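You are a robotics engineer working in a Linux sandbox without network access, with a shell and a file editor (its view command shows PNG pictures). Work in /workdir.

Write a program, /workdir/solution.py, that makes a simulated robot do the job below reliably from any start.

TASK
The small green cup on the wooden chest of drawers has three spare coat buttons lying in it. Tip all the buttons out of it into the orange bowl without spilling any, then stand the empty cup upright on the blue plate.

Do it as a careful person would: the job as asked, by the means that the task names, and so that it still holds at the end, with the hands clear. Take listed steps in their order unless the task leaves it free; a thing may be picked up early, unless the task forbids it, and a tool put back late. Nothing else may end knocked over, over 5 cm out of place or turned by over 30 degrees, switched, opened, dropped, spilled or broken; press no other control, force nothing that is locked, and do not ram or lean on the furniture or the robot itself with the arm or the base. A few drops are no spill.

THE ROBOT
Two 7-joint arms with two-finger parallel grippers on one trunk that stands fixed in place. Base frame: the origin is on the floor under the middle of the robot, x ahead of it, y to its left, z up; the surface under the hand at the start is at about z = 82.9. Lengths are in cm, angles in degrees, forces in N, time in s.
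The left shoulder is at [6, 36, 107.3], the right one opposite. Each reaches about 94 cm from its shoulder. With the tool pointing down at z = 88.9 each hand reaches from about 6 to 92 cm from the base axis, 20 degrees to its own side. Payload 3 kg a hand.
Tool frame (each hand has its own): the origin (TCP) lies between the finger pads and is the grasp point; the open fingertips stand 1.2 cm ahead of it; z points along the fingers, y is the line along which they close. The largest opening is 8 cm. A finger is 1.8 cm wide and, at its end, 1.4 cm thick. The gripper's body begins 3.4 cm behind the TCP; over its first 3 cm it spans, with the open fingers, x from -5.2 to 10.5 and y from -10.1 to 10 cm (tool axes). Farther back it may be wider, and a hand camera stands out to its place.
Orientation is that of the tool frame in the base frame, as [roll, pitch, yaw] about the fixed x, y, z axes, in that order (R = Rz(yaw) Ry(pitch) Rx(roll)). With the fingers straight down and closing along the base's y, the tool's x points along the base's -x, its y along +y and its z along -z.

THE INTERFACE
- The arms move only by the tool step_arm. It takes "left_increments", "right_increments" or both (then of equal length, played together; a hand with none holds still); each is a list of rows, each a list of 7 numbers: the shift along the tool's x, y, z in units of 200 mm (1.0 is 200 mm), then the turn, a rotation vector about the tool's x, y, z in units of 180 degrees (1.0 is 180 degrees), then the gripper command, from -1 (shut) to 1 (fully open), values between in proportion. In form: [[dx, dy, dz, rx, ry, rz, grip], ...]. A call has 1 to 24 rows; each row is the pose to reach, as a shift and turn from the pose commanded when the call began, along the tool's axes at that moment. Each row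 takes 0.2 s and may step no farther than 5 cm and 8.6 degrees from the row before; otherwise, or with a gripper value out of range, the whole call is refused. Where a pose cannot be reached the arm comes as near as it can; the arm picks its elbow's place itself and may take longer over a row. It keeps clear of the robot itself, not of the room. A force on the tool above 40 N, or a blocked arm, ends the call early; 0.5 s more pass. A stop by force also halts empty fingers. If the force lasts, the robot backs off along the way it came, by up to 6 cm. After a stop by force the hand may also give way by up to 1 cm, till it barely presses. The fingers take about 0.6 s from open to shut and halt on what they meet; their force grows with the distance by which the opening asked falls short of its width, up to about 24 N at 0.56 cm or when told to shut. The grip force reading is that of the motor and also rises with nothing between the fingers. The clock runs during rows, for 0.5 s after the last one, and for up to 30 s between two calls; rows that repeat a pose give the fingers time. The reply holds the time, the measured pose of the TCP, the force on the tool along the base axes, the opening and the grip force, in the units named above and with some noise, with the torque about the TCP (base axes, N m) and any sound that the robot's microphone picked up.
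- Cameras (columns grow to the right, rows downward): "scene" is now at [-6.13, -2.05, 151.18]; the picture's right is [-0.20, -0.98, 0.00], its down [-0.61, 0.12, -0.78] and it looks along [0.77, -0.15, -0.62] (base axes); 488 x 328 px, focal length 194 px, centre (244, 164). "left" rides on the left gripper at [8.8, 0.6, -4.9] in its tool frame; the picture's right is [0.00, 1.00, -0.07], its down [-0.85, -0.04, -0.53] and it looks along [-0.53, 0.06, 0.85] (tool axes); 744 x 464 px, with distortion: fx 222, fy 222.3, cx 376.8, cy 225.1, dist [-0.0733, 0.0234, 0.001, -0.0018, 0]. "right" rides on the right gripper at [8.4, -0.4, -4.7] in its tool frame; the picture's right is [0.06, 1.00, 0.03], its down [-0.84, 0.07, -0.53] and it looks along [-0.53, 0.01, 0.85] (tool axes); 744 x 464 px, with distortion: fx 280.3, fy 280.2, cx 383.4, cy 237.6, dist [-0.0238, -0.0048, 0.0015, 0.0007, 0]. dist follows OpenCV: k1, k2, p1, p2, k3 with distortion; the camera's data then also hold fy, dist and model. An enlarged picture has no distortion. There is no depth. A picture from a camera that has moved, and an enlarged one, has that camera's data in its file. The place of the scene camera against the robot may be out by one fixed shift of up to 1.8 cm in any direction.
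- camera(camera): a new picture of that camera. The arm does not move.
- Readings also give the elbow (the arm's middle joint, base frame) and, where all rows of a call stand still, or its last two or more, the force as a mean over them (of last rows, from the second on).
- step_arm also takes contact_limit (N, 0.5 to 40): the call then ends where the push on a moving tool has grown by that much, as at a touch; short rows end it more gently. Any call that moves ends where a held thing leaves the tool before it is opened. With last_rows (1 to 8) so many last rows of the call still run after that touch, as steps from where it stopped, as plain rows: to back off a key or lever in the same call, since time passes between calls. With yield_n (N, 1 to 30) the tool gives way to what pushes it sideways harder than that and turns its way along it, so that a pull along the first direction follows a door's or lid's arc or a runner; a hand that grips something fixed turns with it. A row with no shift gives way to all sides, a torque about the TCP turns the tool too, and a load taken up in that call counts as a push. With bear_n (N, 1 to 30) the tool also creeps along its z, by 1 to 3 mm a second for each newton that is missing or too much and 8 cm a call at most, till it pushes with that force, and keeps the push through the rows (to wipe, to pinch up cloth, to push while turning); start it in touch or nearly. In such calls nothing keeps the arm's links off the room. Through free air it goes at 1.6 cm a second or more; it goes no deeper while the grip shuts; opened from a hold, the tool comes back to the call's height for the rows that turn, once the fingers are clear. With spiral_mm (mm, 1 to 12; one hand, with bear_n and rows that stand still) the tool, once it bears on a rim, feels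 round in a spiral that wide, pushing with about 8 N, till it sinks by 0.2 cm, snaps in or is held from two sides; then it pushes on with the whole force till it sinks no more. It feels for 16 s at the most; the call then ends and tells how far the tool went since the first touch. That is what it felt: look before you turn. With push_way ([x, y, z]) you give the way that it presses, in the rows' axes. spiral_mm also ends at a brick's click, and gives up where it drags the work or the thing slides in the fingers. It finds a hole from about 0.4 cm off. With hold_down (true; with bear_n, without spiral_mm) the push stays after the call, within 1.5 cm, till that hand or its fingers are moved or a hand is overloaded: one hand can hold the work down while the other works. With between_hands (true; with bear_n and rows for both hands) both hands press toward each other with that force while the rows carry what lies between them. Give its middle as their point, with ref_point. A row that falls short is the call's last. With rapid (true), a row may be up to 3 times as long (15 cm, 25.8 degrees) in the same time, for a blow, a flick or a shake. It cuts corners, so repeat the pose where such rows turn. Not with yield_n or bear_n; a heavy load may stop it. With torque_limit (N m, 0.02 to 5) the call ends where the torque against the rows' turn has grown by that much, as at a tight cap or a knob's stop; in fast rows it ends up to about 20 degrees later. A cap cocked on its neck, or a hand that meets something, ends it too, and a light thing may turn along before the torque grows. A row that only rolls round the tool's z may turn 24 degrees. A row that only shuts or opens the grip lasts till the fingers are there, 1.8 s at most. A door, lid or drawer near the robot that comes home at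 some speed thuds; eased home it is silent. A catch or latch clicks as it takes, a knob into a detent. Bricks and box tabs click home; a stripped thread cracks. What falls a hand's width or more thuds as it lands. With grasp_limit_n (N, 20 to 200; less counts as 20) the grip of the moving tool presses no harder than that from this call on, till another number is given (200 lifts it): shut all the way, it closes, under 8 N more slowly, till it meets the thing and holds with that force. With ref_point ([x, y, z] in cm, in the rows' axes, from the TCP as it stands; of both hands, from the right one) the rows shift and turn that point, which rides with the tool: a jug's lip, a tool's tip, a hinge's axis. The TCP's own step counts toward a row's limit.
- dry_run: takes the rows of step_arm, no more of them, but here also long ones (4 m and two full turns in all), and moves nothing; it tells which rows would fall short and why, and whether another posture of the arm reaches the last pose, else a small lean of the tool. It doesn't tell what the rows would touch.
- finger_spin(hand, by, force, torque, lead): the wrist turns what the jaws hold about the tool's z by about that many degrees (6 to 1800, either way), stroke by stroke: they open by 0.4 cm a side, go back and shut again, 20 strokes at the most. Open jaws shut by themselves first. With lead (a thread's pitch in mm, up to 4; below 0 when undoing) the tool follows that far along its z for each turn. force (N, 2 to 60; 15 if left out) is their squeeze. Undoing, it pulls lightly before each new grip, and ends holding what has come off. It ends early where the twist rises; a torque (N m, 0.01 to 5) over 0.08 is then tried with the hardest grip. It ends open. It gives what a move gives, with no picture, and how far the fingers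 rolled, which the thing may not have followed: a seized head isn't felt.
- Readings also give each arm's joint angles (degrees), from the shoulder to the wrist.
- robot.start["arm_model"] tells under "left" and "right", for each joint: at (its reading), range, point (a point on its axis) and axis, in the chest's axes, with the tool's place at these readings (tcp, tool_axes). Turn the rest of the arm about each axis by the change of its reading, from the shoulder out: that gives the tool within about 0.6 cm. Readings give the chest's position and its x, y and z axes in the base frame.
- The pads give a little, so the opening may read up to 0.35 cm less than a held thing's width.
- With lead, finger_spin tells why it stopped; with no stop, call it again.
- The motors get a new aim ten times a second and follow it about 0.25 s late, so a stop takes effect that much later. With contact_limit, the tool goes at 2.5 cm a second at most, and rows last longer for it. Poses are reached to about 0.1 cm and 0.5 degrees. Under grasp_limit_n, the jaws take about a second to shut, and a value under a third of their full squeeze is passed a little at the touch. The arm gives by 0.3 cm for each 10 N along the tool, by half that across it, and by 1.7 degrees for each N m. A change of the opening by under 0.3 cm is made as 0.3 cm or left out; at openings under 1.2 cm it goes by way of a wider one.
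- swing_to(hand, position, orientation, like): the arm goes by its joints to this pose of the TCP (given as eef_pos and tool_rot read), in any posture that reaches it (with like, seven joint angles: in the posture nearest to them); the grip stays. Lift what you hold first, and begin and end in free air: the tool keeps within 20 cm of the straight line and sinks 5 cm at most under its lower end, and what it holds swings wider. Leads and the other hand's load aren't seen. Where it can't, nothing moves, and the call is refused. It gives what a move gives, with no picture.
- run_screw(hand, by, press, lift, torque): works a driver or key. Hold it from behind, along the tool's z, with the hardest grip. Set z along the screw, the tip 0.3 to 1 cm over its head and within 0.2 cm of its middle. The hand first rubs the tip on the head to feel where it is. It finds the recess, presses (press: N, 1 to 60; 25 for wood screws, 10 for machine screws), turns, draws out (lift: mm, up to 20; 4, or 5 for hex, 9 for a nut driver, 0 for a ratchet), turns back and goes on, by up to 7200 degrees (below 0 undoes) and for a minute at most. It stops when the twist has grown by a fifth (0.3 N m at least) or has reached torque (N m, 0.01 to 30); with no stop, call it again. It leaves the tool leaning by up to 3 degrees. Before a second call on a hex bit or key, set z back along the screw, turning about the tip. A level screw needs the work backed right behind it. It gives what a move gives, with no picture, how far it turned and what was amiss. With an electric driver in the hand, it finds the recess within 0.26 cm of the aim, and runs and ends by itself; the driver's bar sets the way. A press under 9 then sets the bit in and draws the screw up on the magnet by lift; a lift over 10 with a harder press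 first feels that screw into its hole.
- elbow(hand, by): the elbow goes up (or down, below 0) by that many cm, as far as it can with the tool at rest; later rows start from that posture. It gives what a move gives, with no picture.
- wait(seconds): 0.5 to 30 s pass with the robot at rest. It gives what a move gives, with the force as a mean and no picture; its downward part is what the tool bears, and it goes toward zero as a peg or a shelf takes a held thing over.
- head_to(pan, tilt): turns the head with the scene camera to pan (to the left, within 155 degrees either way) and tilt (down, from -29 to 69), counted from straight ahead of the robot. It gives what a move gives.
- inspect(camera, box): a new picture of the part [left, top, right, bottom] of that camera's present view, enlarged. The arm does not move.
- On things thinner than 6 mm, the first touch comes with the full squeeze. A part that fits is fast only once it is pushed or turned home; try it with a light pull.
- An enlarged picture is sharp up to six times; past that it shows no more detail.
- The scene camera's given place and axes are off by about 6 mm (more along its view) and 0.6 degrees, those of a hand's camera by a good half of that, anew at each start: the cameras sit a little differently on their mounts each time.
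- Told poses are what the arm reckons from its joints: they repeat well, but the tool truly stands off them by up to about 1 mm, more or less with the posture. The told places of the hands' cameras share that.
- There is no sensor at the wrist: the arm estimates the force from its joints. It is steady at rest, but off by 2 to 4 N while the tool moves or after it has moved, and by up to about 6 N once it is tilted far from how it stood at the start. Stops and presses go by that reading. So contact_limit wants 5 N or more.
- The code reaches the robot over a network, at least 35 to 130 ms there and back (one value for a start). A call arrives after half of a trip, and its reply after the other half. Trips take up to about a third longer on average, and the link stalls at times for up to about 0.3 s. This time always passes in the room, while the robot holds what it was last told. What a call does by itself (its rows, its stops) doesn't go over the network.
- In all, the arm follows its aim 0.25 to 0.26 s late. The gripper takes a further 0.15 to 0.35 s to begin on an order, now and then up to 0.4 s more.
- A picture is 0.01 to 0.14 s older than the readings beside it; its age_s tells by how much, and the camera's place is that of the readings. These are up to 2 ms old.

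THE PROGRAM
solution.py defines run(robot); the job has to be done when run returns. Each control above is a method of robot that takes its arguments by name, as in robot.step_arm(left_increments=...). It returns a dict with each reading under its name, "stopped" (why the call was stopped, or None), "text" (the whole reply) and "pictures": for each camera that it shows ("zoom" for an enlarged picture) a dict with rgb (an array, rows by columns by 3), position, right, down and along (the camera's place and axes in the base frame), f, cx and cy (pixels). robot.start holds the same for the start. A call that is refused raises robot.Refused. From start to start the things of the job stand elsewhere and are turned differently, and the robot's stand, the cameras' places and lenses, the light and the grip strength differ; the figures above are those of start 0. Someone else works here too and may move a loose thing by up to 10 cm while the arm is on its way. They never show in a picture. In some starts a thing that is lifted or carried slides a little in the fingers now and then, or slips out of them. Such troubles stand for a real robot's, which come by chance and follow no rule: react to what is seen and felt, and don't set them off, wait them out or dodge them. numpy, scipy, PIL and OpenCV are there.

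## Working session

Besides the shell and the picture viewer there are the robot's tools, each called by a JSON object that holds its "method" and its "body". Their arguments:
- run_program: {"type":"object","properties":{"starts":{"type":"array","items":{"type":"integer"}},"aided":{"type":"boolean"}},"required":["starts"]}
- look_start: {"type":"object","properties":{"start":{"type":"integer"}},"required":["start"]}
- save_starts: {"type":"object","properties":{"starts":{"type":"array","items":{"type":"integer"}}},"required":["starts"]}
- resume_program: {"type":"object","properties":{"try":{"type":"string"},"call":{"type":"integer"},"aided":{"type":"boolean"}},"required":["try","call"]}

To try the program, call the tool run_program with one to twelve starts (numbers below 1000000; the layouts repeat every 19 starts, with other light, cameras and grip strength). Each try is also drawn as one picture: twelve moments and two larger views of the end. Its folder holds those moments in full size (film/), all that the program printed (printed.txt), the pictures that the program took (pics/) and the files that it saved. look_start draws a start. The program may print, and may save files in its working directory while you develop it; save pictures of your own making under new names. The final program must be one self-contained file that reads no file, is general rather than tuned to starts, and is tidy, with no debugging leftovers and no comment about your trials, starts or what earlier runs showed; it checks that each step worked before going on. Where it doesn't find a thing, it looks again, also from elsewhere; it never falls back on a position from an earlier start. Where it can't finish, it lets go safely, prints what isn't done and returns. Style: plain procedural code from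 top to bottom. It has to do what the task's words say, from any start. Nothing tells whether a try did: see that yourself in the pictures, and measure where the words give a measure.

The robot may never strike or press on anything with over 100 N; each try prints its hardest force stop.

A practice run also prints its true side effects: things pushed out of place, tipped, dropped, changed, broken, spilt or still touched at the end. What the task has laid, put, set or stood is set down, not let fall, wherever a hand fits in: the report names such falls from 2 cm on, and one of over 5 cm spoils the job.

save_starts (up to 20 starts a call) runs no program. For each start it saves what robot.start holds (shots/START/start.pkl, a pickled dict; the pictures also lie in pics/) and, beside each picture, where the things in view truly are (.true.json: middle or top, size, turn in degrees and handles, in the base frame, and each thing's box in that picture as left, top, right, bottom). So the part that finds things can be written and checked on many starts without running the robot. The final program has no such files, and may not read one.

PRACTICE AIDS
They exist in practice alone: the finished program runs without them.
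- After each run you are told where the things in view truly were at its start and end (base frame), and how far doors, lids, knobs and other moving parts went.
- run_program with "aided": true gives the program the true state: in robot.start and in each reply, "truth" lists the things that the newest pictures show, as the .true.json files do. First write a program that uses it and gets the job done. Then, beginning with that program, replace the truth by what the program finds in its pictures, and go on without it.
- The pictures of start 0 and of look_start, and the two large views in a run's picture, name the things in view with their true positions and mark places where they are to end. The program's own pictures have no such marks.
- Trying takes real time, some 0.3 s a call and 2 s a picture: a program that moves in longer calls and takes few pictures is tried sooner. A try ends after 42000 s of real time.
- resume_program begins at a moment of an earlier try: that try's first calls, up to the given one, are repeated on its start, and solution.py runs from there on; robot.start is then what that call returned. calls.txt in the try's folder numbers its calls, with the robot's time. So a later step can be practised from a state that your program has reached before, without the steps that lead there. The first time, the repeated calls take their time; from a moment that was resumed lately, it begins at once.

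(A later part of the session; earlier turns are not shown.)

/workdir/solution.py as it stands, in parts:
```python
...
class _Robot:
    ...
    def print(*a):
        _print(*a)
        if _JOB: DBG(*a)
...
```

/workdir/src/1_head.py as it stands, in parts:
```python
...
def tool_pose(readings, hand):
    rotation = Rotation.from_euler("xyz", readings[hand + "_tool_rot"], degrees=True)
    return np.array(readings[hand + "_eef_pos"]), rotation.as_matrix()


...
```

```bash
cd /workdir && grep -hE 'FAKE|recheck|FOUND|Trouble' runs/017_start{1,2,6,12,11}/log.txt | cut -c1-100 | head -90
```

```text
FAKE bowl [ 0.43 -5.63  0.  ]
FAKE plate [-0.78 -6.35  0.  ]
  recheck bowl left 0.37 1.0 6.42
FOUND AGAIN bowl [-0.51  6.    0.  ]
  recheck bowl left 0.0 0.75 0.41
  recheck bowl scene 0.0 0.73 0.64
  recheck bowl left 0.07 0.83 0.41
  recheck bowl scene 0.03 0.75 0.86
  recheck plate left 0.25 0.62 8.84
FOUND AGAIN plate [0.87 6.33 0.  ]
  recheck plate left 0.0 0.46 2.06
  recheck plate scene 0.0 0.6 1.3
FAKE bowl [-1.04  8.55  0.  ]
FAKE plate [-0.56  4.28  0.  ]
  recheck bowl left 0.7 0.52 8.45
FOUND AGAIN bowl [ 0.91 -8.43  0.  ]
  recheck bowl left 0.0 0.46 1.02
  recheck bowl scene 0.0 0.5 0.28
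  recheck plate left 0.0 0.21 8.3
  recheck plate scene 0.3 0.52 3.52
FOUND AGAIN plate [ 0.59 -4.2   0.  ]
  recheck plate left 0.0 0.25 1.91
  recheck plate scene 0.0 0.6 0.45
FAKE bowl [2.49 5.71 0.  ]
FAKE plate [-8.8  -2.52  0.  ]
  recheck bowl left 0.5 0.77 5.52
FOUND AGAIN bowl [-2.5  -5.54  0.  ]
  recheck bowl left 0.0 0.83 0.73
  recheck bowl scene 0.0 0.79 0.86
  recheck plate left 0.3 0.71 8.63
FOUND AGAIN plate [8.62 2.24 0.  ]
  recheck plate left 0.0 0.58 2.87
  recheck plate scene 0.0 0.65 0.64
FAKE bowl [-4.05  4.47  0.  ]
FAKE plate [3.7  3.24 0.  ]
  recheck bowl left 0.65 0.46 7.25
Trouble: it found no way there; nothing moved
FAKE bowl [-7.66  0.73  0.  ]
FAKE plate [1.46 4.55 0.  ]
  recheck bowl left 0.53 0.33 8.44
Trouble: the bowl is not in view
FAKE bowl [-6.54  6.25  0.  ]
FAKE plate [3.9  5.53 0.  ]
  recheck bowl left 0.85 0.31 9.78
FOUND AGAIN bowl [ 5.77 -6.37  0.  ]
  recheck bowl left 0.07 0.5 1.91
  recheck bowl scene 0.0 0.42 1.3
  recheck plate left 0.47 0.67 6.77
FOUND AGAIN plate [-3.48 -5.83  0.  ]
  recheck plate left 0.0 0.77 0.64
  recheck plate scene 0.0 0.83 2.04
FAKE bowl [-0.31  8.    0.  ]
FAKE plate [-0.44  7.29  0.  ]
FAKE bowl [-3.48 -2.74  0.  ]
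FAKE plate [ 1.13 -3.77  0.  ]
  recheck bowl left 0.4 0.65 3.89
Trouble: it found no way there; nothing moved
FAKE bowl [-0.05 -4.89  0.  ]
FAKE plate [1.43 4.1  0.  ]
  recheck bowl left 0.37 0.71 3.7
Trouble: it found no way there; nothing moved
FAKE bowl [-6.13 -7.39  0.  ]
FAKE plate [0.41 3.81 0.  ]
  recheck bowl left 0.67 0.71 9.27
Trouble: it found no way there; nothing moved
FAKE bowl [-1.04 -6.01  0.  ]
FAKE plate [3.21 6.06 0.  ]
  recheck bowl left 0.38 0.73 5.3
Trouble: it found no way there; nothing moved
FAKE bowl [-0.99  8.02  0.  ]
FAKE plate [0.32 6.27 0.  ]
FAKE bowl [-2.8  -6.44  0.  ]
FAKE plate [3.99 6.09 0.  ]
  recheck bowl left 0.47 0.73 6.44
Trouble: it found no way there; nothing moved
FAKE bowl [-7.44 -1.39  0.  ]
FAKE plate [1.5  8.96 0.  ]
  recheck bowl left 0.6 0.46 7.61
Trouble: it found no way there; nothing moved
FAKE bowl [-1.82  8.79  0.  ]
FAKE plate [3.06 3.48 0.  ]
```

```bash
cd /workdir && cat src/1_head.py > solution.py && cat >> solution.py <<'E'

def run(robot):
    r=robot.start; p,R=tool_pose(r,'right'); q=r['right_joint angles']; rot=r['right_tool_rot']; t=r['time']
    print('tool z',R[:,2].round(2),'x',R[:,0].round(2))
    for name,d in (('z',R[:,2]),('-z',-R[:,2]),('y',R[:,1]),('x',R[:,0]),('-x',-R[:,0])):
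        out=[]
        for s in (1.5,3,5,8,12):
            try:
                a=robot.swing_to(hand='right',position=(p+s*d).tolist(),orientation=list(rot),like=list(q)); o=f"{s}: ok {a['time']-t:.1f}"; t=a['time']
            except robot.Refused as e: out.append(f'{s}: REFUSED'); continue
            rows=[[*(-s*d@R/20*k/4),0,0,0,-1] for k in range(1,5)]
            t=robot.step_arm(right_increments=rows)['time']; out.append(o)
        print(name,*out,sep=' | ')
E
cd dev && python - <<'E'
import glob,re,numpy as np
rows=[]
for f in sorted(glob.glob('/workdir/runs/01[4567]_*')):
    calls=[l.split() for l in open(f+'/calls.txt')]; kind={c[1]:(c[3],calls[i-1][3]) for i,c in enumerate(calls) if c[3] in('swing_to','step_arm')}
    last={}; full=True
    for l in open(f+'/log.txt'):
        if l.strip().startswith('tilt'): full=False
        m=re.match(r'\s+t ([\d.]+) (\w) \[(.*?)\] w ([\d.]+).* q \[(.*?)\]',l)
        if not m:
            if 'cost' in l: last={}
            continue
        t,h,q=float(m[1]),m[2],np.array(m[5].split(),float)
        if h in last and kind.get(m[1])==('swing_to','swing_to'): rows.append((t-last[h][0],abs(q-last[h][1]).max(),float(m[4])<7 and full,f[14:],t))
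        last={h:(t,q)}
A=np.array([r[:3] for r in rows],float); k=np.polyfit(A[:,1],A[:,0],1); res=A[:,0]-np.polyval(k,A[:,1]); print(k,len(A),A[:,2].sum())
for i in np.argsort(-res*A[:,2])[:10]: print(rows[i],res[i].round(1))
E
```

```text
[0.02291934 0.96353215] 1759 349.0
(2.299999999999997, np.float64(24.0), True, '015_start12', 58.4) 0.8
(2.0, np.float64(12.0), True, '017_start14', 355.6) 0.8
(2.0, np.float64(13.0), True, '017_start12', 51.0) 0.7
(2.1000000000000085, np.float64(18.0), True, '017_start11', 92.2) 0.7
(2.1000000000000014, np.float64(18.0), True, '014_start2', 33.6) 0.7
(2.0, np.float64(14.0), True, '017_start11', 145.8) 0.7
(2.0, np.float64(14.0), True, '017_start11', 251.8) 0.7
(1.7000000000000455, np.float64(1.0), True, '017_start14', 307.1) 0.7
(2.3999999999999986, np.float64(32.0), True, '016_start909', 45.4) 0.7
(1.7000000000000028, np.float64(2.0), True, '017_start12', 108.5) 0.7
```

{"method": "resume_program", "body": {"try": "runs/017_start303", "call": 69}}

```text
start 303: the program ran to its end; ended at 154 s after 47 calls; force stops 0; side effects: hall cup tipped; hall cup is still touched; picture: runs/018_start303/film.png
truly, at the start (base frame, cm): cup middle [75.0, 19.6, 86.0], turned 103.0 degrees; muesli bowl middle [84.2, 3.1, 85.8], turned -160.0 degrees; coat button middle [75.4, 17.8, 84.6], turned 83.0 degrees; side plate middle [77.4, -22.8, 83.9], turned 107.0 degrees; hand cream bottle middle [66.2, 30.0, 87.9], turned 161.0 degrees; earphone case middle [60.8, 36.2, 84.8], turned 180.0 degrees; hall table lamp middle [79.0, -51.7, 115.3], turned -158.0 degrees; cordless phone middle [93.6, 27.2, 96.3], turned -93.0 degrees
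truly, at the end (base frame, cm): cup middle [73.5, 5.9, 107.0], turned -152.0 degrees; muesli bowl middle [84.2, 3.1, 85.8], turned -160.0 degrees; coat button middle [74.8, 6.3, 106.7], turned -122.0 degrees; side plate middle [77.4, -22.8, 83.9], turned 107.0 degrees; phone charger plug middle [100.1, 12.8, 93.3], turned -93.0 degrees; cordless phone middle [93.6, 27.2, 96.3], turned -93.0 degrees; hand cream bottle middle [66.2, 30.0, 87.9], turned 161.0 degrees; phone charger cord middle [97.9, 15.4, 84.9]; phone charger middle [94.3, 27.2, 90.8], turned -93.0 degrees; earphone case middle [60.8, 36.2, 84.8], turned 180.0 degrees
truly, parts that move: top left pine drawer slides from 0 (shut) to 314 (open) mm: 0 at the start, 0 to 0 on the way, 0 at the end
tool z [ 0.27  0.07 -0.96] x [0.93 0.25 0.28]
z | 1.5: ok 0.9 | 3: ok 1.1 | 5: ok 1.1 | 8: ok 1.0 | 12: ok 1.1
-z | 1.5: ok 0.9 | 3: ok 1.0 | 5: ok 1.1 | 8: ok 1.0 | 12: ok 1.2
y | 1.5: ok 0.9 | 3: ok 0.9 | 5: ok 1.0 | 8: ok 1.1 | 12: ok 1.2
x | 1.5: ok 1.0 | 3: ok 1.3 | 5: REFUSED | 8: REFUSED | 12: REFUSED
-x | 1.5: ok 1.3 | 3: ok 1.2 | 5: ok 1.3 | 8: ok 1.6 | 12: ok 1.9
```

```bash
cd /workdir && ls && cat build.sh && wc -l src/*.py && cat src/1_head.py src/2_see.py
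```

```text
__pycache__
build.sh
dev
pics
runs
shots
solution.py
src
start0
#!/bin/bash
cd /workdir
if [ "$1" = final ]; then cat src/*.py | grep -vE '^\s*(DBG|NOTE|TRUTH)\(' > solution.py; else cat src/*.py dev/dbg.py > solution.py; fi
python -m py_compile solution.py && wc -l solution.py
  178 src/1_head.py
  330 src/2_see.py
  304 src/3_plan.py
  363 src/4_run.py
 1175 total
"""Tip the buttons out of the green cup into the orange bowl, then stand the cup on the blue plate.

The hand cameras find the things and map what else stands on the chest. The cup is held by its
body. Where one grasp cannot serve for all of the job, the cup is stood on a free spot and taken
again. Lengths are in cm and angles in degrees. A pose is a pair (place, rotation matrix), a path
is such a pair of arrays, and a hold is the pose of the tool in the cup's frame, which has its
origin in the foot, z toward the mouth and x toward the handle.
"""
import cv2
import numpy as np
from numpy.linalg import norm
from scipy import ndimage
from scipy.optimize import least_squares
from scipy.spatial import ConvexHull
from scipy.spatial.transform import Rotation, Slerp

UP = np.array([0.0, 0.0, 1.0])
FLAT = np.array([1.0, 1.0, 0.0])
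INWARD = {"left": -1, "right": 1}
OTHER = {"left": "right", "right": "left"}
OPEN, SHUT = 1.0, -1.0
YAWS = np.arange(0.0, 360.0, 15.0)

ROUGH_TOP = 83.0    # first guess at the height of the chest's top, which is then measured
ROUGH_SIZE = {"cup": (3.1, 6.5), "bowl": (6.6, 6.1), "plate": (9.5, 2.2)}    # radius, height
PLATE_FLOOR = 0.8
BUTTON_RADIUS = 1.2
BUTTONS = 3
ROUNDS = 9

LEANS = (0, 20, -20, -35, 43, -50)    # of the tool; above 0 its camera is on the lower side
POUR_LEAN = 43
TILTS = (142, 155)  # how far the cup is tipped at first, and if a button is still missing then
HOVER = 6.0         # the open fingers wait this far above a grasp
LIFT = 2.0          # the grasp is checked at this height
EXTRA_PICK = 3.0    # cost of taking the cup once more, in the units of strain()


# ---------------------------------------------------------------- geometry

def unit(v):
    return v / np.maximum(norm(v, axis=-1, keepdims=True), 1e-9)


def dot(a, b):
    return np.sum(a * b, axis=-1)


def spin(axis, angle, v):
    """Turn v about an axis that is square to it."""
    t = np.radians(angle)[..., None]
    return np.cos(t) * v + np.sin(t) * np.cross(axis, v)


def heading(yaw):
    return spin(UP, yaw, np.array([1.0, 0.0, 0.0]))


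def yaw_of(v):
    return np.degrees(np.arctan2(v[..., 1], v[..., 0]))


def angle_about(axis, a, b):
    return np.degrees(np.arctan2(dot(np.cross(a, b), axis), dot(a, b)))


def turned(yaw, pitch=0.0):
    angles = np.stack(np.broadcast_arrays(pitch, yaw), axis=-1)
    matrices = Rotation.from_euler("yz", angles.reshape(-1, 2), degrees=True).as_matrix()
    return matrices.reshape(angles.shape[:-1] + (3, 3))


def leaning(yaw, lean):
    """The tool pointing down, then swung by lean toward the heading yaw."""
    return turned(yaw, 180.0 - lean)


def combinations(*values):
    return [a.ravel() for a in np.meshgrid(*values, indexing="ij")]


def compose(outer, inner):
    return outer[0] + (outer[1] @ inner[0][..., None])[..., 0], outer[1] @ inner[1]


def inverse(pose):
    return -pose[1].T @ pose[0], pose[1].T


def raised(pose, by):
    return pose[0] + by * UP, pose[1]


def part(path, index):
    return path[0][index], path[1][index]


def line(a, b, count=12, long_way=False):
    """The straight path from pose a to pose b, turning about one fixed axis."""
    t = np.linspace(0, 1, count)[:, None]
    turn = Rotation.from_matrix(b[1] @ a[1].T).as_rotvec()
    if long_way:
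        turn = turn - 2 * np.pi * unit(turn)
    return a[0] + t * (b[0] - a[0]), Rotation.from_rotvec(t * turn).as_matrix() @ a[1]


def circle(radius, count=60):
    return radius * heading(np.linspace(0, 360, count, endpoint=False))


# ---------------------------------------------------------------- the arms

def tool_pose(readings, hand):
    rotation = Rotation.from_euler("xyz", readings[hand + "_tool_rot"], degrees=True)
    return np.array(readings[hand + "_eef_pos"]), rotation.as_matrix()


def read_arm(start, hand):
    """Link lengths, joint ranges, the camera's mount and balls (x, y, z, radius) round the hand."""
    model, camera = start["arm_model"][hand], start["pictures"][hand]
    points, axes = np.array(model["point"]), np.array(model["axis"])
    upper, crank, fore = norm(points[[1, 2, 4]] - points[3], axis=1)
    lens = compose(inverse(tool_pose(start, hand)), (camera["position"], camera_axes(camera)))
    balls = [(x, y, -4.6, 1.2) for x in (-0.9, 0.9) for y in np.linspace(-9, 9, 13)]
    balls += [(0, y, z, r) for y in np.linspace(-7.4, 7.4, 7) for z, r in ((-7, 2.7), (-9.5, 3.1))]
    balls += [(-4.6, y, z, 0.8) for y in (-1.7, 0, 1.7) for z in (-5, -6.6, -8.2)]
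    balls += [(0, s * y, z, 1.1) for s in (-1, 1) for y, z in ((4.7, 0.3), (5.3, -1.3), (6, -2.8))]
    balls += [(0, -6.5, -12.5, 3), (0, 6.5, -12.5, 3), (5, 0, -8.7, 1.3)]
    balls += [(0, 0, z, 4.8) for z in (-13.5, -19, -24.3)]
    balls += [(*(lens[0] - 1.9 * lens[1][:, 2]), 2.2)]
    return {"inward": INWARD[hand], "shoulder": points[0] + start["chest position"],
            "upper": upper, "upper_skew": np.degrees(np.arcsin(crank / upper)),
            "fore": fore, "fore_skew": np.degrees(np.arcsin(crank / fore)),
            "offset": norm(np.cross(points[6] - points[5], axes[6])),
            "length": abs(dot(model["tcp"] - points[5], axes[6])),
            "range": np.array(model["range"]), "lens": lens, "balls": np.array(balls)}


def posture(arm, pose):
    """Joint angles and wrist geometry that give these tool poses with the elbow up."""
    z, a, b = pose[1][..., 2], arm["upper"], arm["fore"]
    behind = pose[0] - arm["length"] * z - arm["shoulder"]
    wrist = aim = behind - 0.5 * arm["offset"] * unit(behind)
    for _ in range(12):
        wrist = wrist + 0.6 * (aim - wrist)
        span, out = norm(wrist, axis=-1), unit(wrist * FLAT)
        d, rise = np.clip(span, 15, a + b - 0.3), np.arcsin(wrist[..., 2] / span)
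        pitch = rise - np.arccos((b * b + d * d - a * a) / (2 * b * d)) - np.radians(arm["fore_skew"])
        fore = np.cos(pitch)[..., None] * out + np.sin(pitch)[..., None] * UP
        onward = behind - wrist + b * fore
        aside = unit(onward - dot(onward, z)[..., None] * z)
        aim = behind - arm["offset"] * aside
    hinge, side = np.cross(aside, z), arm["inward"]
    lift = np.degrees(rise + np.arccos((a * a + d * d - b * b) / (2 * a * d))) + arm["upper_skew"]
    lowest = arm["range"][6].mean() - 180
    roll = (side * angle_about(z, hinge, pose[1][..., 1]) - lowest) % 360 + lowest
    joints = np.stack([side * yaw_of(out), 90 - lift, 0 * lift, lift - np.degrees(pitch),
                       side * angle_about(fore, np.cross(UP, out), hinge),
                       angle_about(hinge, fore, z), roll], axis=-1)
    slack = np.where(norm(aim - wrist, axis=-1) < 0.3, a + b - span, 0.0)
    return {"joints": joints, "slack": slack, "wrist": wrist + arm["shoulder"],
            "fore": fore, "bulge": side * hinge}


def pose_at(arm, joints):
    """The inverse of posture()."""
    q, side = joints.T, arm["inward"]
    across = heading(side * q[0] + 90)
    fore = spin(across, q[1] + q[3], UP)
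    wrist = (arm["shoulder"] + arm["upper"] * spin(across, q[1] + arm["upper_skew"], UP)
             + arm["fore"] * spin(across, q[1] + q[3] - arm["fore_skew"], UP))
    hinge = spin(fore, side * q[4], across)
    z = spin(hinge, q[5], fore)
    y = spin(z, side * q[6], hinge)
    place = wrist + arm["offset"] * np.cross(z, hinge) + arm["length"] * z
    return place, np.stack([np.cross(y, z), y, z], axis=-1)


# ---------------------------------------------------------------- pictures

def camera_axes(picture):
    return np.stack([picture["right"], picture["down"], picture["along"]], axis=1)


def lens_of(picture):
    matrix = [[picture["f"], 0, picture["cx"] - 0.5],
              [0, picture.get("fy", picture["f"]), picture["cy"] - 0.5], [0, 0, 1]]
    return np.array(matrix), np.array(picture.get("dist", np.zeros(5)), float)


def project(picture, points):
    matrix, (k1, k2, p1, p2, k3) = lens_of(picture)
    local = (points - picture["position"]) @ camera_axes(picture)
    slope = local[..., :2] / np.maximum(local[..., 2:], 1e-3)
    x, y = np.moveaxis(np.clip(slope, -2, 2), -1, 0)
    rr = np.minimum(x * x + y * y, 3.5)
    skew = np.stack([2 * p1 * x * y + p2 * (rr + 2 * x * x), 2 * p2 * x * y + p1 * (rr + 2 * y * y)], -1)
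    bent = slope * (1 + rr * (k1 + rr * (k2 + rr * k3)))[..., None] + skew
    return bent * matrix.diagonal()[:2] + matrix[:2, 2]


def sample(picture, image, points):
    """The image's values where these points appear, and whether they are in view."""
    u, v = np.moveaxis(np.round(project(picture, points)).astype(int), -1, 0)
    rows, columns = image.shape[:2]
    seen = (u >= 0) & (u < columns) & (v >= 0) & (v < rows)
    return image[np.clip(v, 0, rows - 1), np.clip(u, 0, columns - 1)], seen


def shows(picture, mask, points):
    return np.logical_and(*sample(picture, mask, points))


def on_level(picture, slope, z):
    ray = camera_axes(picture) @ [*slope, 1.0]
    return picture["position"] + ray * (z - picture["position"][2]) / min(ray[2], -1e-3)


def white_of(picture):
    """The camera's colour cast, from the palest part of a picture that shows the wall."""
    pixels = picture["rgb"][::3, ::3].reshape(-1, 3).astype(float)
    pixels = pixels[pixels.max(axis=1) < 250]
    palest = pixels[pixels.min(axis=1) >= np.percentile(pixels.min(axis=1), 80)]
    return np.median(unit(palest), axis=0) * np.sqrt(3)


def developed(job, camera, picture):
    """Add white-balanced log colours: red over green, green over blue, the blue's level, the cup's hue."""
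    smooth = cv2.GaussianBlur(picture["rgb"].astype(np.float32), (0, 0), 0.8)
    r, g, b = np.moveaxis(np.log(smooth / job["white"][camera] + 6), -1, 0)
    return dict(picture, camera=camera, red=r - g, yellow=g - b, light=b, green=g - b - 2 * abs(r - g + 0.03))


def take(job, camera):
    return developed(job, camera, job["robot"].camera(camera=camera)["pictures"][camera])


def enlarge(job, picture, middle, radius):
    """An enlarged picture of a ball in the camera's present view; the same picture if that is no gain."""
    corners = middle + radius * np.stack(combinations(*[(-0.8, 0.8)] * 3), axis=1)
    pixels = np.clip(project(picture, corners), 0, picture["rgb"].shape[1::-1]).astype(int)
    low, high = pixels.min(axis=0), pixels.max(axis=0)
    if min(high - low) < 12 or high[1] - low[1] > 0.6 * len(picture["rgb"]):
        return picture
    reply = job["robot"].inspect(camera=picture["camera"], box=low.tolist() + high.tolist())
    return developed(job, picture["camera"], reply["pictures"]["zoom"])


# ---------------------------------------------------------------- finding the things

def find_dish(picture, name, near, within):
    """The bowl or plate by its round rim: (share of the rim that shows, place of the foot)."""
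    radius, height = ROUGH_SIZE[name]
    warmth = picture["red"] + picture["yellow"]
    if name == "plate":
        inside, outside = warmth < -0.3, warmth > -0.3
    else:
        inside = (abs(warmth) < 0.4) & (picture["light"] > np.percentile(picture["light"], 15) + 0.3)
        orange = np.exp(picture["light"]) * np.expm1(warmth) * (picture["red"] > 0.1)
        outside = ndimage.maximum_filter((warmth > 0.45) & (orange > 12), 3)
    steps = np.arange(-within, within, 0.3)
    pad = int(radius / 0.3) + 4
    steps = np.r_[steps[0] + 0.3 * np.arange(-pad, 0), steps, steps[-1] + 0.3 * np.arange(1, pad + 1)]
    grid = near + np.stack(np.meshgrid(steps, steps, [height], indexing="ij"), axis=-1)[:, :, 0]
    inside, outside = shows(picture, inside, grid), shows(picture, outside, grid)

    def shifted(mask, by):
        i, j = pad + np.round(by[:2] / 0.3).astype(int)
        return mask[i:i - 2 * pad, j:j - 2 * pad]

    share = np.mean([shifted(inside, (radius - 1.5) * way) & shifted(inside, (radius - 0.7) * way)
                     & (shifted(outside, (radius + 0.2) * way) | shifted(outside, (radius + 0.6) * way))
                     for way in circle(1.0, 48)], axis=0)
    peak = np.unravel_index(ndimage.gaussian_filter(share, 1.0).argmax(), share.shape)
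    return share[peak], grid[pad:, pad:][peak] - height * UP


def cup_rings(scale):
    radius, height = ROUGH_SIZE["cup"]
    return scale * np.concatenate([circle(radius - 0.3), circle(radius) + 0.3 * UP,
                                   circle(radius) + height * UP])


def green_outlines(picture):
    for level in (0.15, 0.3, 0.45, 0.6):
        mask = cv2.morphologyEx((picture["green"] > level).astype(np.uint8), cv2.MORPH_CLOSE, np.ones((3, 3)))
        for contour in cv2.findContours(mask, cv2.RETR_LIST, cv2.CHAIN_APPROX_NONE)[0]:
            if cv2.contourArea(contour, oriented=True) < -60:
                yield contour[:, 0]


def slopes_of(picture, outline):
    """Ray slopes of an outline, without the stretches along the picture's border."""
    inner = ((outline > 1) & (outline < np.array(picture["rgb"].shape[1::-1]) - 2)).all(axis=1)
    pixels = outline[inner][::1 + len(outline) // 250] if inner.any() else outline
    return cv2.undistortPoints(pixels[:, None].astype(float), *lens_of(picture))[:, 0]


def encloses(picture, outline, point):
    return cv2.pointPolygonTest(cv2.convexHull(outline), project(picture, point).tolist(), False) > 0


def misfit(picture, slopes, points, mount=np.zeros(6)):
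    """How far rays pass outside the silhouette of these points, given an error of the camera's mount."""
    local = (points - picture["position"]) @ camera_axes(picture) - mount[:3]
    local = local @ Rotation.from_rotvec(mount[3:], degrees=True).as_matrix()
    edges = ConvexHull(local[:, :2] / np.maximum(local[:, 2:], 1.0)).equations
    return (slopes @ edges[:, :2].T + edges[:, 2]).max(axis=1) * local[:, 2].mean()


def softened(errors, scale):
    """Residuals that weigh like a few measurements and give little weight to the handle or glints."""
    return np.sign(errors) * np.sqrt(np.log1p((errors / scale) ** 2) * 20 / len(errors))


def fit_outline(picture, outline, points_for, count):
    """Lay the silhouette of points_for(x) on an outline, with x small: (share of its edge that is met, x)."""
    slopes, x = slopes_of(picture, outline), np.zeros(count)
    for softness in (0.4, 0.12):
        x = least_squares(lambda v: np.r_[softened(misfit(picture, slopes, points_for(v)), softness), v],
                          x, max_nfev=15).x
    pixels = np.clip(project(picture, points_for(x)), -3000, 3000).round().astype(np.int32)
    leeway = 3 + 0.35 * picture["f"] / norm(points_for(x).mean(axis=0) - picture["position"])
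    seen, edge = np.zeros((2,) + picture["green"].shape, np.uint8)
    cv2.polylines(seen, [outline], True, 1, int(leeway))
    cv2.polylines(edge, [cv2.convexHull(pixels)], True, 1)
    return (seen & edge).sum() / max(edge.sum(), 1), x


def find_cup(picture, near, within):
    """The standing cup: (share of its edge that shows, place of the foot, slopes of the outline)."""
    radius, height = ROUGH_SIZE["cup"]
    rings, spread, best = cup_rings(1.0), np.array([2.0, 2.0, 0.25]), (0.0, near, None)
    for outline in green_outlines(picture):
        slopes, foot = slopes_of(picture, outline), near
        if not encloses(picture, outline, near + height / 2 * UP):
            foot = on_level(picture, slopes.mean(axis=0), near[2] + height / 2) - height / 2 * UP
        size = cv2.contourArea(cv2.convexHull(slopes.astype(np.float32)))
        size *= dot(foot - picture["position"], picture["along"]) ** 2 / (np.pi * radius ** 2)
        if norm(foot - near) < within and 0.5 < size < 8:
            share, x = fit_outline(picture, outline, lambda v: rings + foot + spread * v, 3)
            if share > best[0]:
                best = (share, foot + spread * x * FLAT, slopes)
    return best


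def sight(picture, name, near, within):
    return find_cup(picture, near, within)[:2] if name == "cup" else find_dish(picture, name, near, within)


def locate(pictures, name, near, within):
    """The place at which the pictures agree best on seeing this thing; None unless two of them do."""
    most, place = 1.05, None
    for _, guess in [sight(picture, name, near, within) for picture in pictures]:
        scores, places = map(np.array, zip(*[sight(picture, name, guess, 6) for picture in pictures]))
        scores[scores < (0.6 if name == "cup" else 0.4)] = 0
        if scores.sum() > most:
            distances = norm([picture["position"] - guess for picture in pictures], axis=1)
            most, place = scores.sum(), np.average(places, axis=0, weights=(scores / distances) ** 4)
    return place


def fit_cup(views, foot):
    """Foot and scale of the standing cup from all its outlines; the cameras may sit slightly off."""
    spread = np.r_[5, 5, 1.5, 0.012, np.full(12, 0.33)]
    guess = np.r_[foot, 1.0, np.zeros(12)]

    def residuals(x, softness):
        value = guess + x * spread
        mounts = {"left": value[4:10], "right": value[10:]}
        points = cup_rings(value[3]) + value[:3]
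        return np.concatenate([softened(misfit(picture, slopes, points, mounts[picture["camera"]]), softness)
                               for picture, slopes in views] + [x])

    x = np.zeros(len(guess))
    for softness in (0.3, 0.08):
        x = least_squares(residuals, x, args=(softness,), max_nfev=25).x
    value = guess + x * spread
    return value[:3], value[3]


def find_handle(pictures, foot):
    """The heading at which the handle's outer bow falls on green in all pictures."""
    yaws = np.arange(0.0, 360.0, 2.0)
    points = foot + cup_balls(1.0)[-6:-1, :3] @ turned(yaws).transpose(0, 2, 1)
    green = [np.clip(sample(picture, picture["green"], points)[0], 0, 0.4) for picture in pictures]
    return yaws[ndimage.gaussian_filter1d(np.mean(green, axis=(0, 2)), 2, mode="wrap").argmax()]


def held_cup_shift(picture, pose, rings, spread):
    """The cup in the fingers: (share of its edge that shows, how far it is off this pose along its own axes)."""
    def points(x):
        return pose[0] + (rings + spread * x) @ pose[1].T

    fits = [fit_outline(picture, outline, points, 3) for outline in green_outlines(picture)
            if encloses(picture, outline, points(np.zeros(3)).mean(axis=0))]
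    DBG("held fit", [(round(share, 2), spread * x) for share, x in fits])
    share, x = max(fits + [(0.0, np.zeros(3))], key=lambda fit: fit[0])
    return share, spread * x * (share > 0.4)


def count_buttons(picture, bowl):
    """Lay button-sized discs over whatever is dark or coloured on the bowl's white floor."""
    steps = np.arange(-6, 6.01, 0.1)
    grid = np.stack(np.meshgrid(steps, steps, [1.2], indexing="ij"), axis=-1)[:, :, 0]
    radius, height = ROUGH_SIZE["bowl"]
    rays = picture["position"] - bowl - grid
    through_rim = grid + rays * (height - 1.2) / rays[..., 2:]
    colours, seen = sample(picture, np.dstack([picture[k] for k in ("red", "yellow", "light")]), bowl + grid)
    floor = seen & (norm(through_rim[..., :2], axis=-1) < radius - 1) & (norm(grid[..., :2], axis=-1) < 5)
    if not floor.any():
        return 0
    change = colours - np.median(colours[floor], axis=0)
    marked = floor & ((norm(change[..., :2], axis=-1) > 0.3) | (change[..., 2] < -0.7))
    marked = ndimage.binary_opening(marked, iterations=2).astype(np.float32)
    disc = (norm(grid[48:-48, 48:-48, :2], axis=-1) < BUTTON_RADIUS).astype(np.float32)
    fits = cv2.filter2D(marked, -1, disc / disc.sum()) > 0.75
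    count = 0
    while True:
        gain = cv2.filter2D(marked, -1, disc / disc.sum()) * fits
        if gain.max() < 0.3:
            return count
        count += 1
        marked[norm(grid - grid.reshape(-1, 3)[gain.argmax()], axis=-1) < BUTTON_RADIUS + 0.15] = 0


# ---------------------------------------------------------------- the map of the chest's top

def remember_view(job, picture):
    """Keep a hand camera's picture with masks of what looks like the top's wood and what is black."""
    around = np.concatenate([job[name] + circle(ROUGH_SIZE[name][0] + gap)
                             for name in ROUGH_SIZE for gap in (2, 4, 6)])
    colours = np.dstack([picture[k] for k in ("red", "yellow", "light")])
    values, seen = sample(picture, colours, around)
    values = values[seen & (values[:, 0] > 0.15)]
    if len(values) < 30:
        return
    red, yellow, light = usual = np.median(values, axis=0)
    brighter = (colours - usual).sum(axis=-1)
    reddish = picture["red"] > 0.5 * red
    wood = reddish & (picture["light"] < light + 0.6) & (picture["yellow"] < yellow + 0.4) & (brighter > -1)
    wood = cv2.erode(cv2.medianBlur(wood.astype(np.uint8), 3), np.ones((3, 3))) > 0
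    job["views"].append(dict(picture, wood=wood, black=~reddish & (brighter < 0.1)))


def any_view_shows(job, kind, points):
    return np.any([shows(view, view[kind], points) for view in job["views"]], axis=0)


def cells(rows, columns):
    return np.stack(np.meshgrid(np.arange(rows), np.arange(columns), [0.0], indexing="ij"), -1)[:, :, 0]


def largest_patch(mask):
    labels, count = ndimage.label(mask)
    if count == 0:
        raise RuntimeError("the top of the chest is not in view")
    return labels == np.bincount(labels[mask]).argmax()


def find_back_edge(job):
    """The frame of a 1 cm grid on the top whose row 80 lies along the back edge, by the wall."""
    middle = np.append(np.mean([job[name][:2] for name in ROUGH_SIZE], axis=0), job["top"])
    points = middle + cells(121, 121) - [60, 60, 0]
    wood = largest_patch(ndimage.binary_opening(any_view_shows(job, "wood", points), np.ones((3, 3))))
    rim = points[wood & ~ndimage.binary_erosion(wood)] - middle
    yaws = yaw_of(middle) + np.arange(-70, 70, 0.5)
    depths = rim[norm(rim, axis=1) < 55] @ heading(yaws).T
    farthest = np.percentile(depths, 98, axis=0)
    best = (depths > farthest - 1.2).sum(axis=0).argmax()
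    axes = turned(yaws[best])
    return middle + axes @ [farthest[best] - 80, -90, 0], axes


def map_room(job, pictures):
    """Space is free where a camera looks through it onto bare wood; the rest may hold something."""
    for picture in pictures:
        remember_view(job, picture)
    origin, axes = find_back_edge(job)
    points = origin + cells(81, 181) @ axes.T
    wood = any_view_shows(job, "wood", points)
    footprints = [(job["cup"], 4.5), (job["cup"] + 5 * heading(job["handle"]), 2.8),
                  (job["bowl"], 8.5), (job["plate"], 11.5)]
    known = np.any([norm((points - foot)[..., :2], axis=-1) < r for foot, r in footprints], axis=0)
    across = largest_patch((wood | known)[45:78].mean(axis=0) > 0.25)
    overhead = [v for v in job["views"] if dot(v["position"] - origin, axes[:, 0]) > 35] or job["views"]
    wooden, seen = np.moveaxis([sample(v, v["wood"], points[:, across]) for v in overhead], 1, 0)
    solid = ((wooden | known[:, across]) & seen).sum(axis=(0, 2)) > 0.45 * seen.sum(axis=(0, 2))
    solid[60:] = True
    top = np.outer(largest_patch(solid), across)
    inland = ndimage.distance_transform_edt(top) - ndimage.distance_transform_edt(~top)
    top = ndimage.binary_erosion(top)
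    top[79:] = False
    covered = top & ~wood & ~known
    free = any_view_shows(job, "wood", points[covered][:, None] + np.arange(33)[:, None] * UP)
    free[:, 30:] = True
    heights = np.zeros(top.shape)
    heights[covered] = (free[:, :-2] & free[:, 1:-1] & free[:, 2:]).argmax(axis=1)
    heights[-1, 0] = 1
    black = ndimage.binary_closing(covered & any_view_shows(job, "black", points), np.ones((3, 3)))
    depth = ndimage.distance_transform_edt(black)
    if depth.max() > 5.5:    # the wide black foot of a table lamp, whose shade the map cannot show
        job["lamp"] = points.reshape(-1, 3)[depth.argmax()]
    job["room"] = {"origin": origin, "axes": axes, "inland": inland,
                   "distance": ndimage.distance_transform_edt(np.arange(45) >= heights[..., None]) - 0.7,
                   "spots": points[::3, ::3][ndimage.distance_transform_edt(top)[::3, ::3] > 7]}
```

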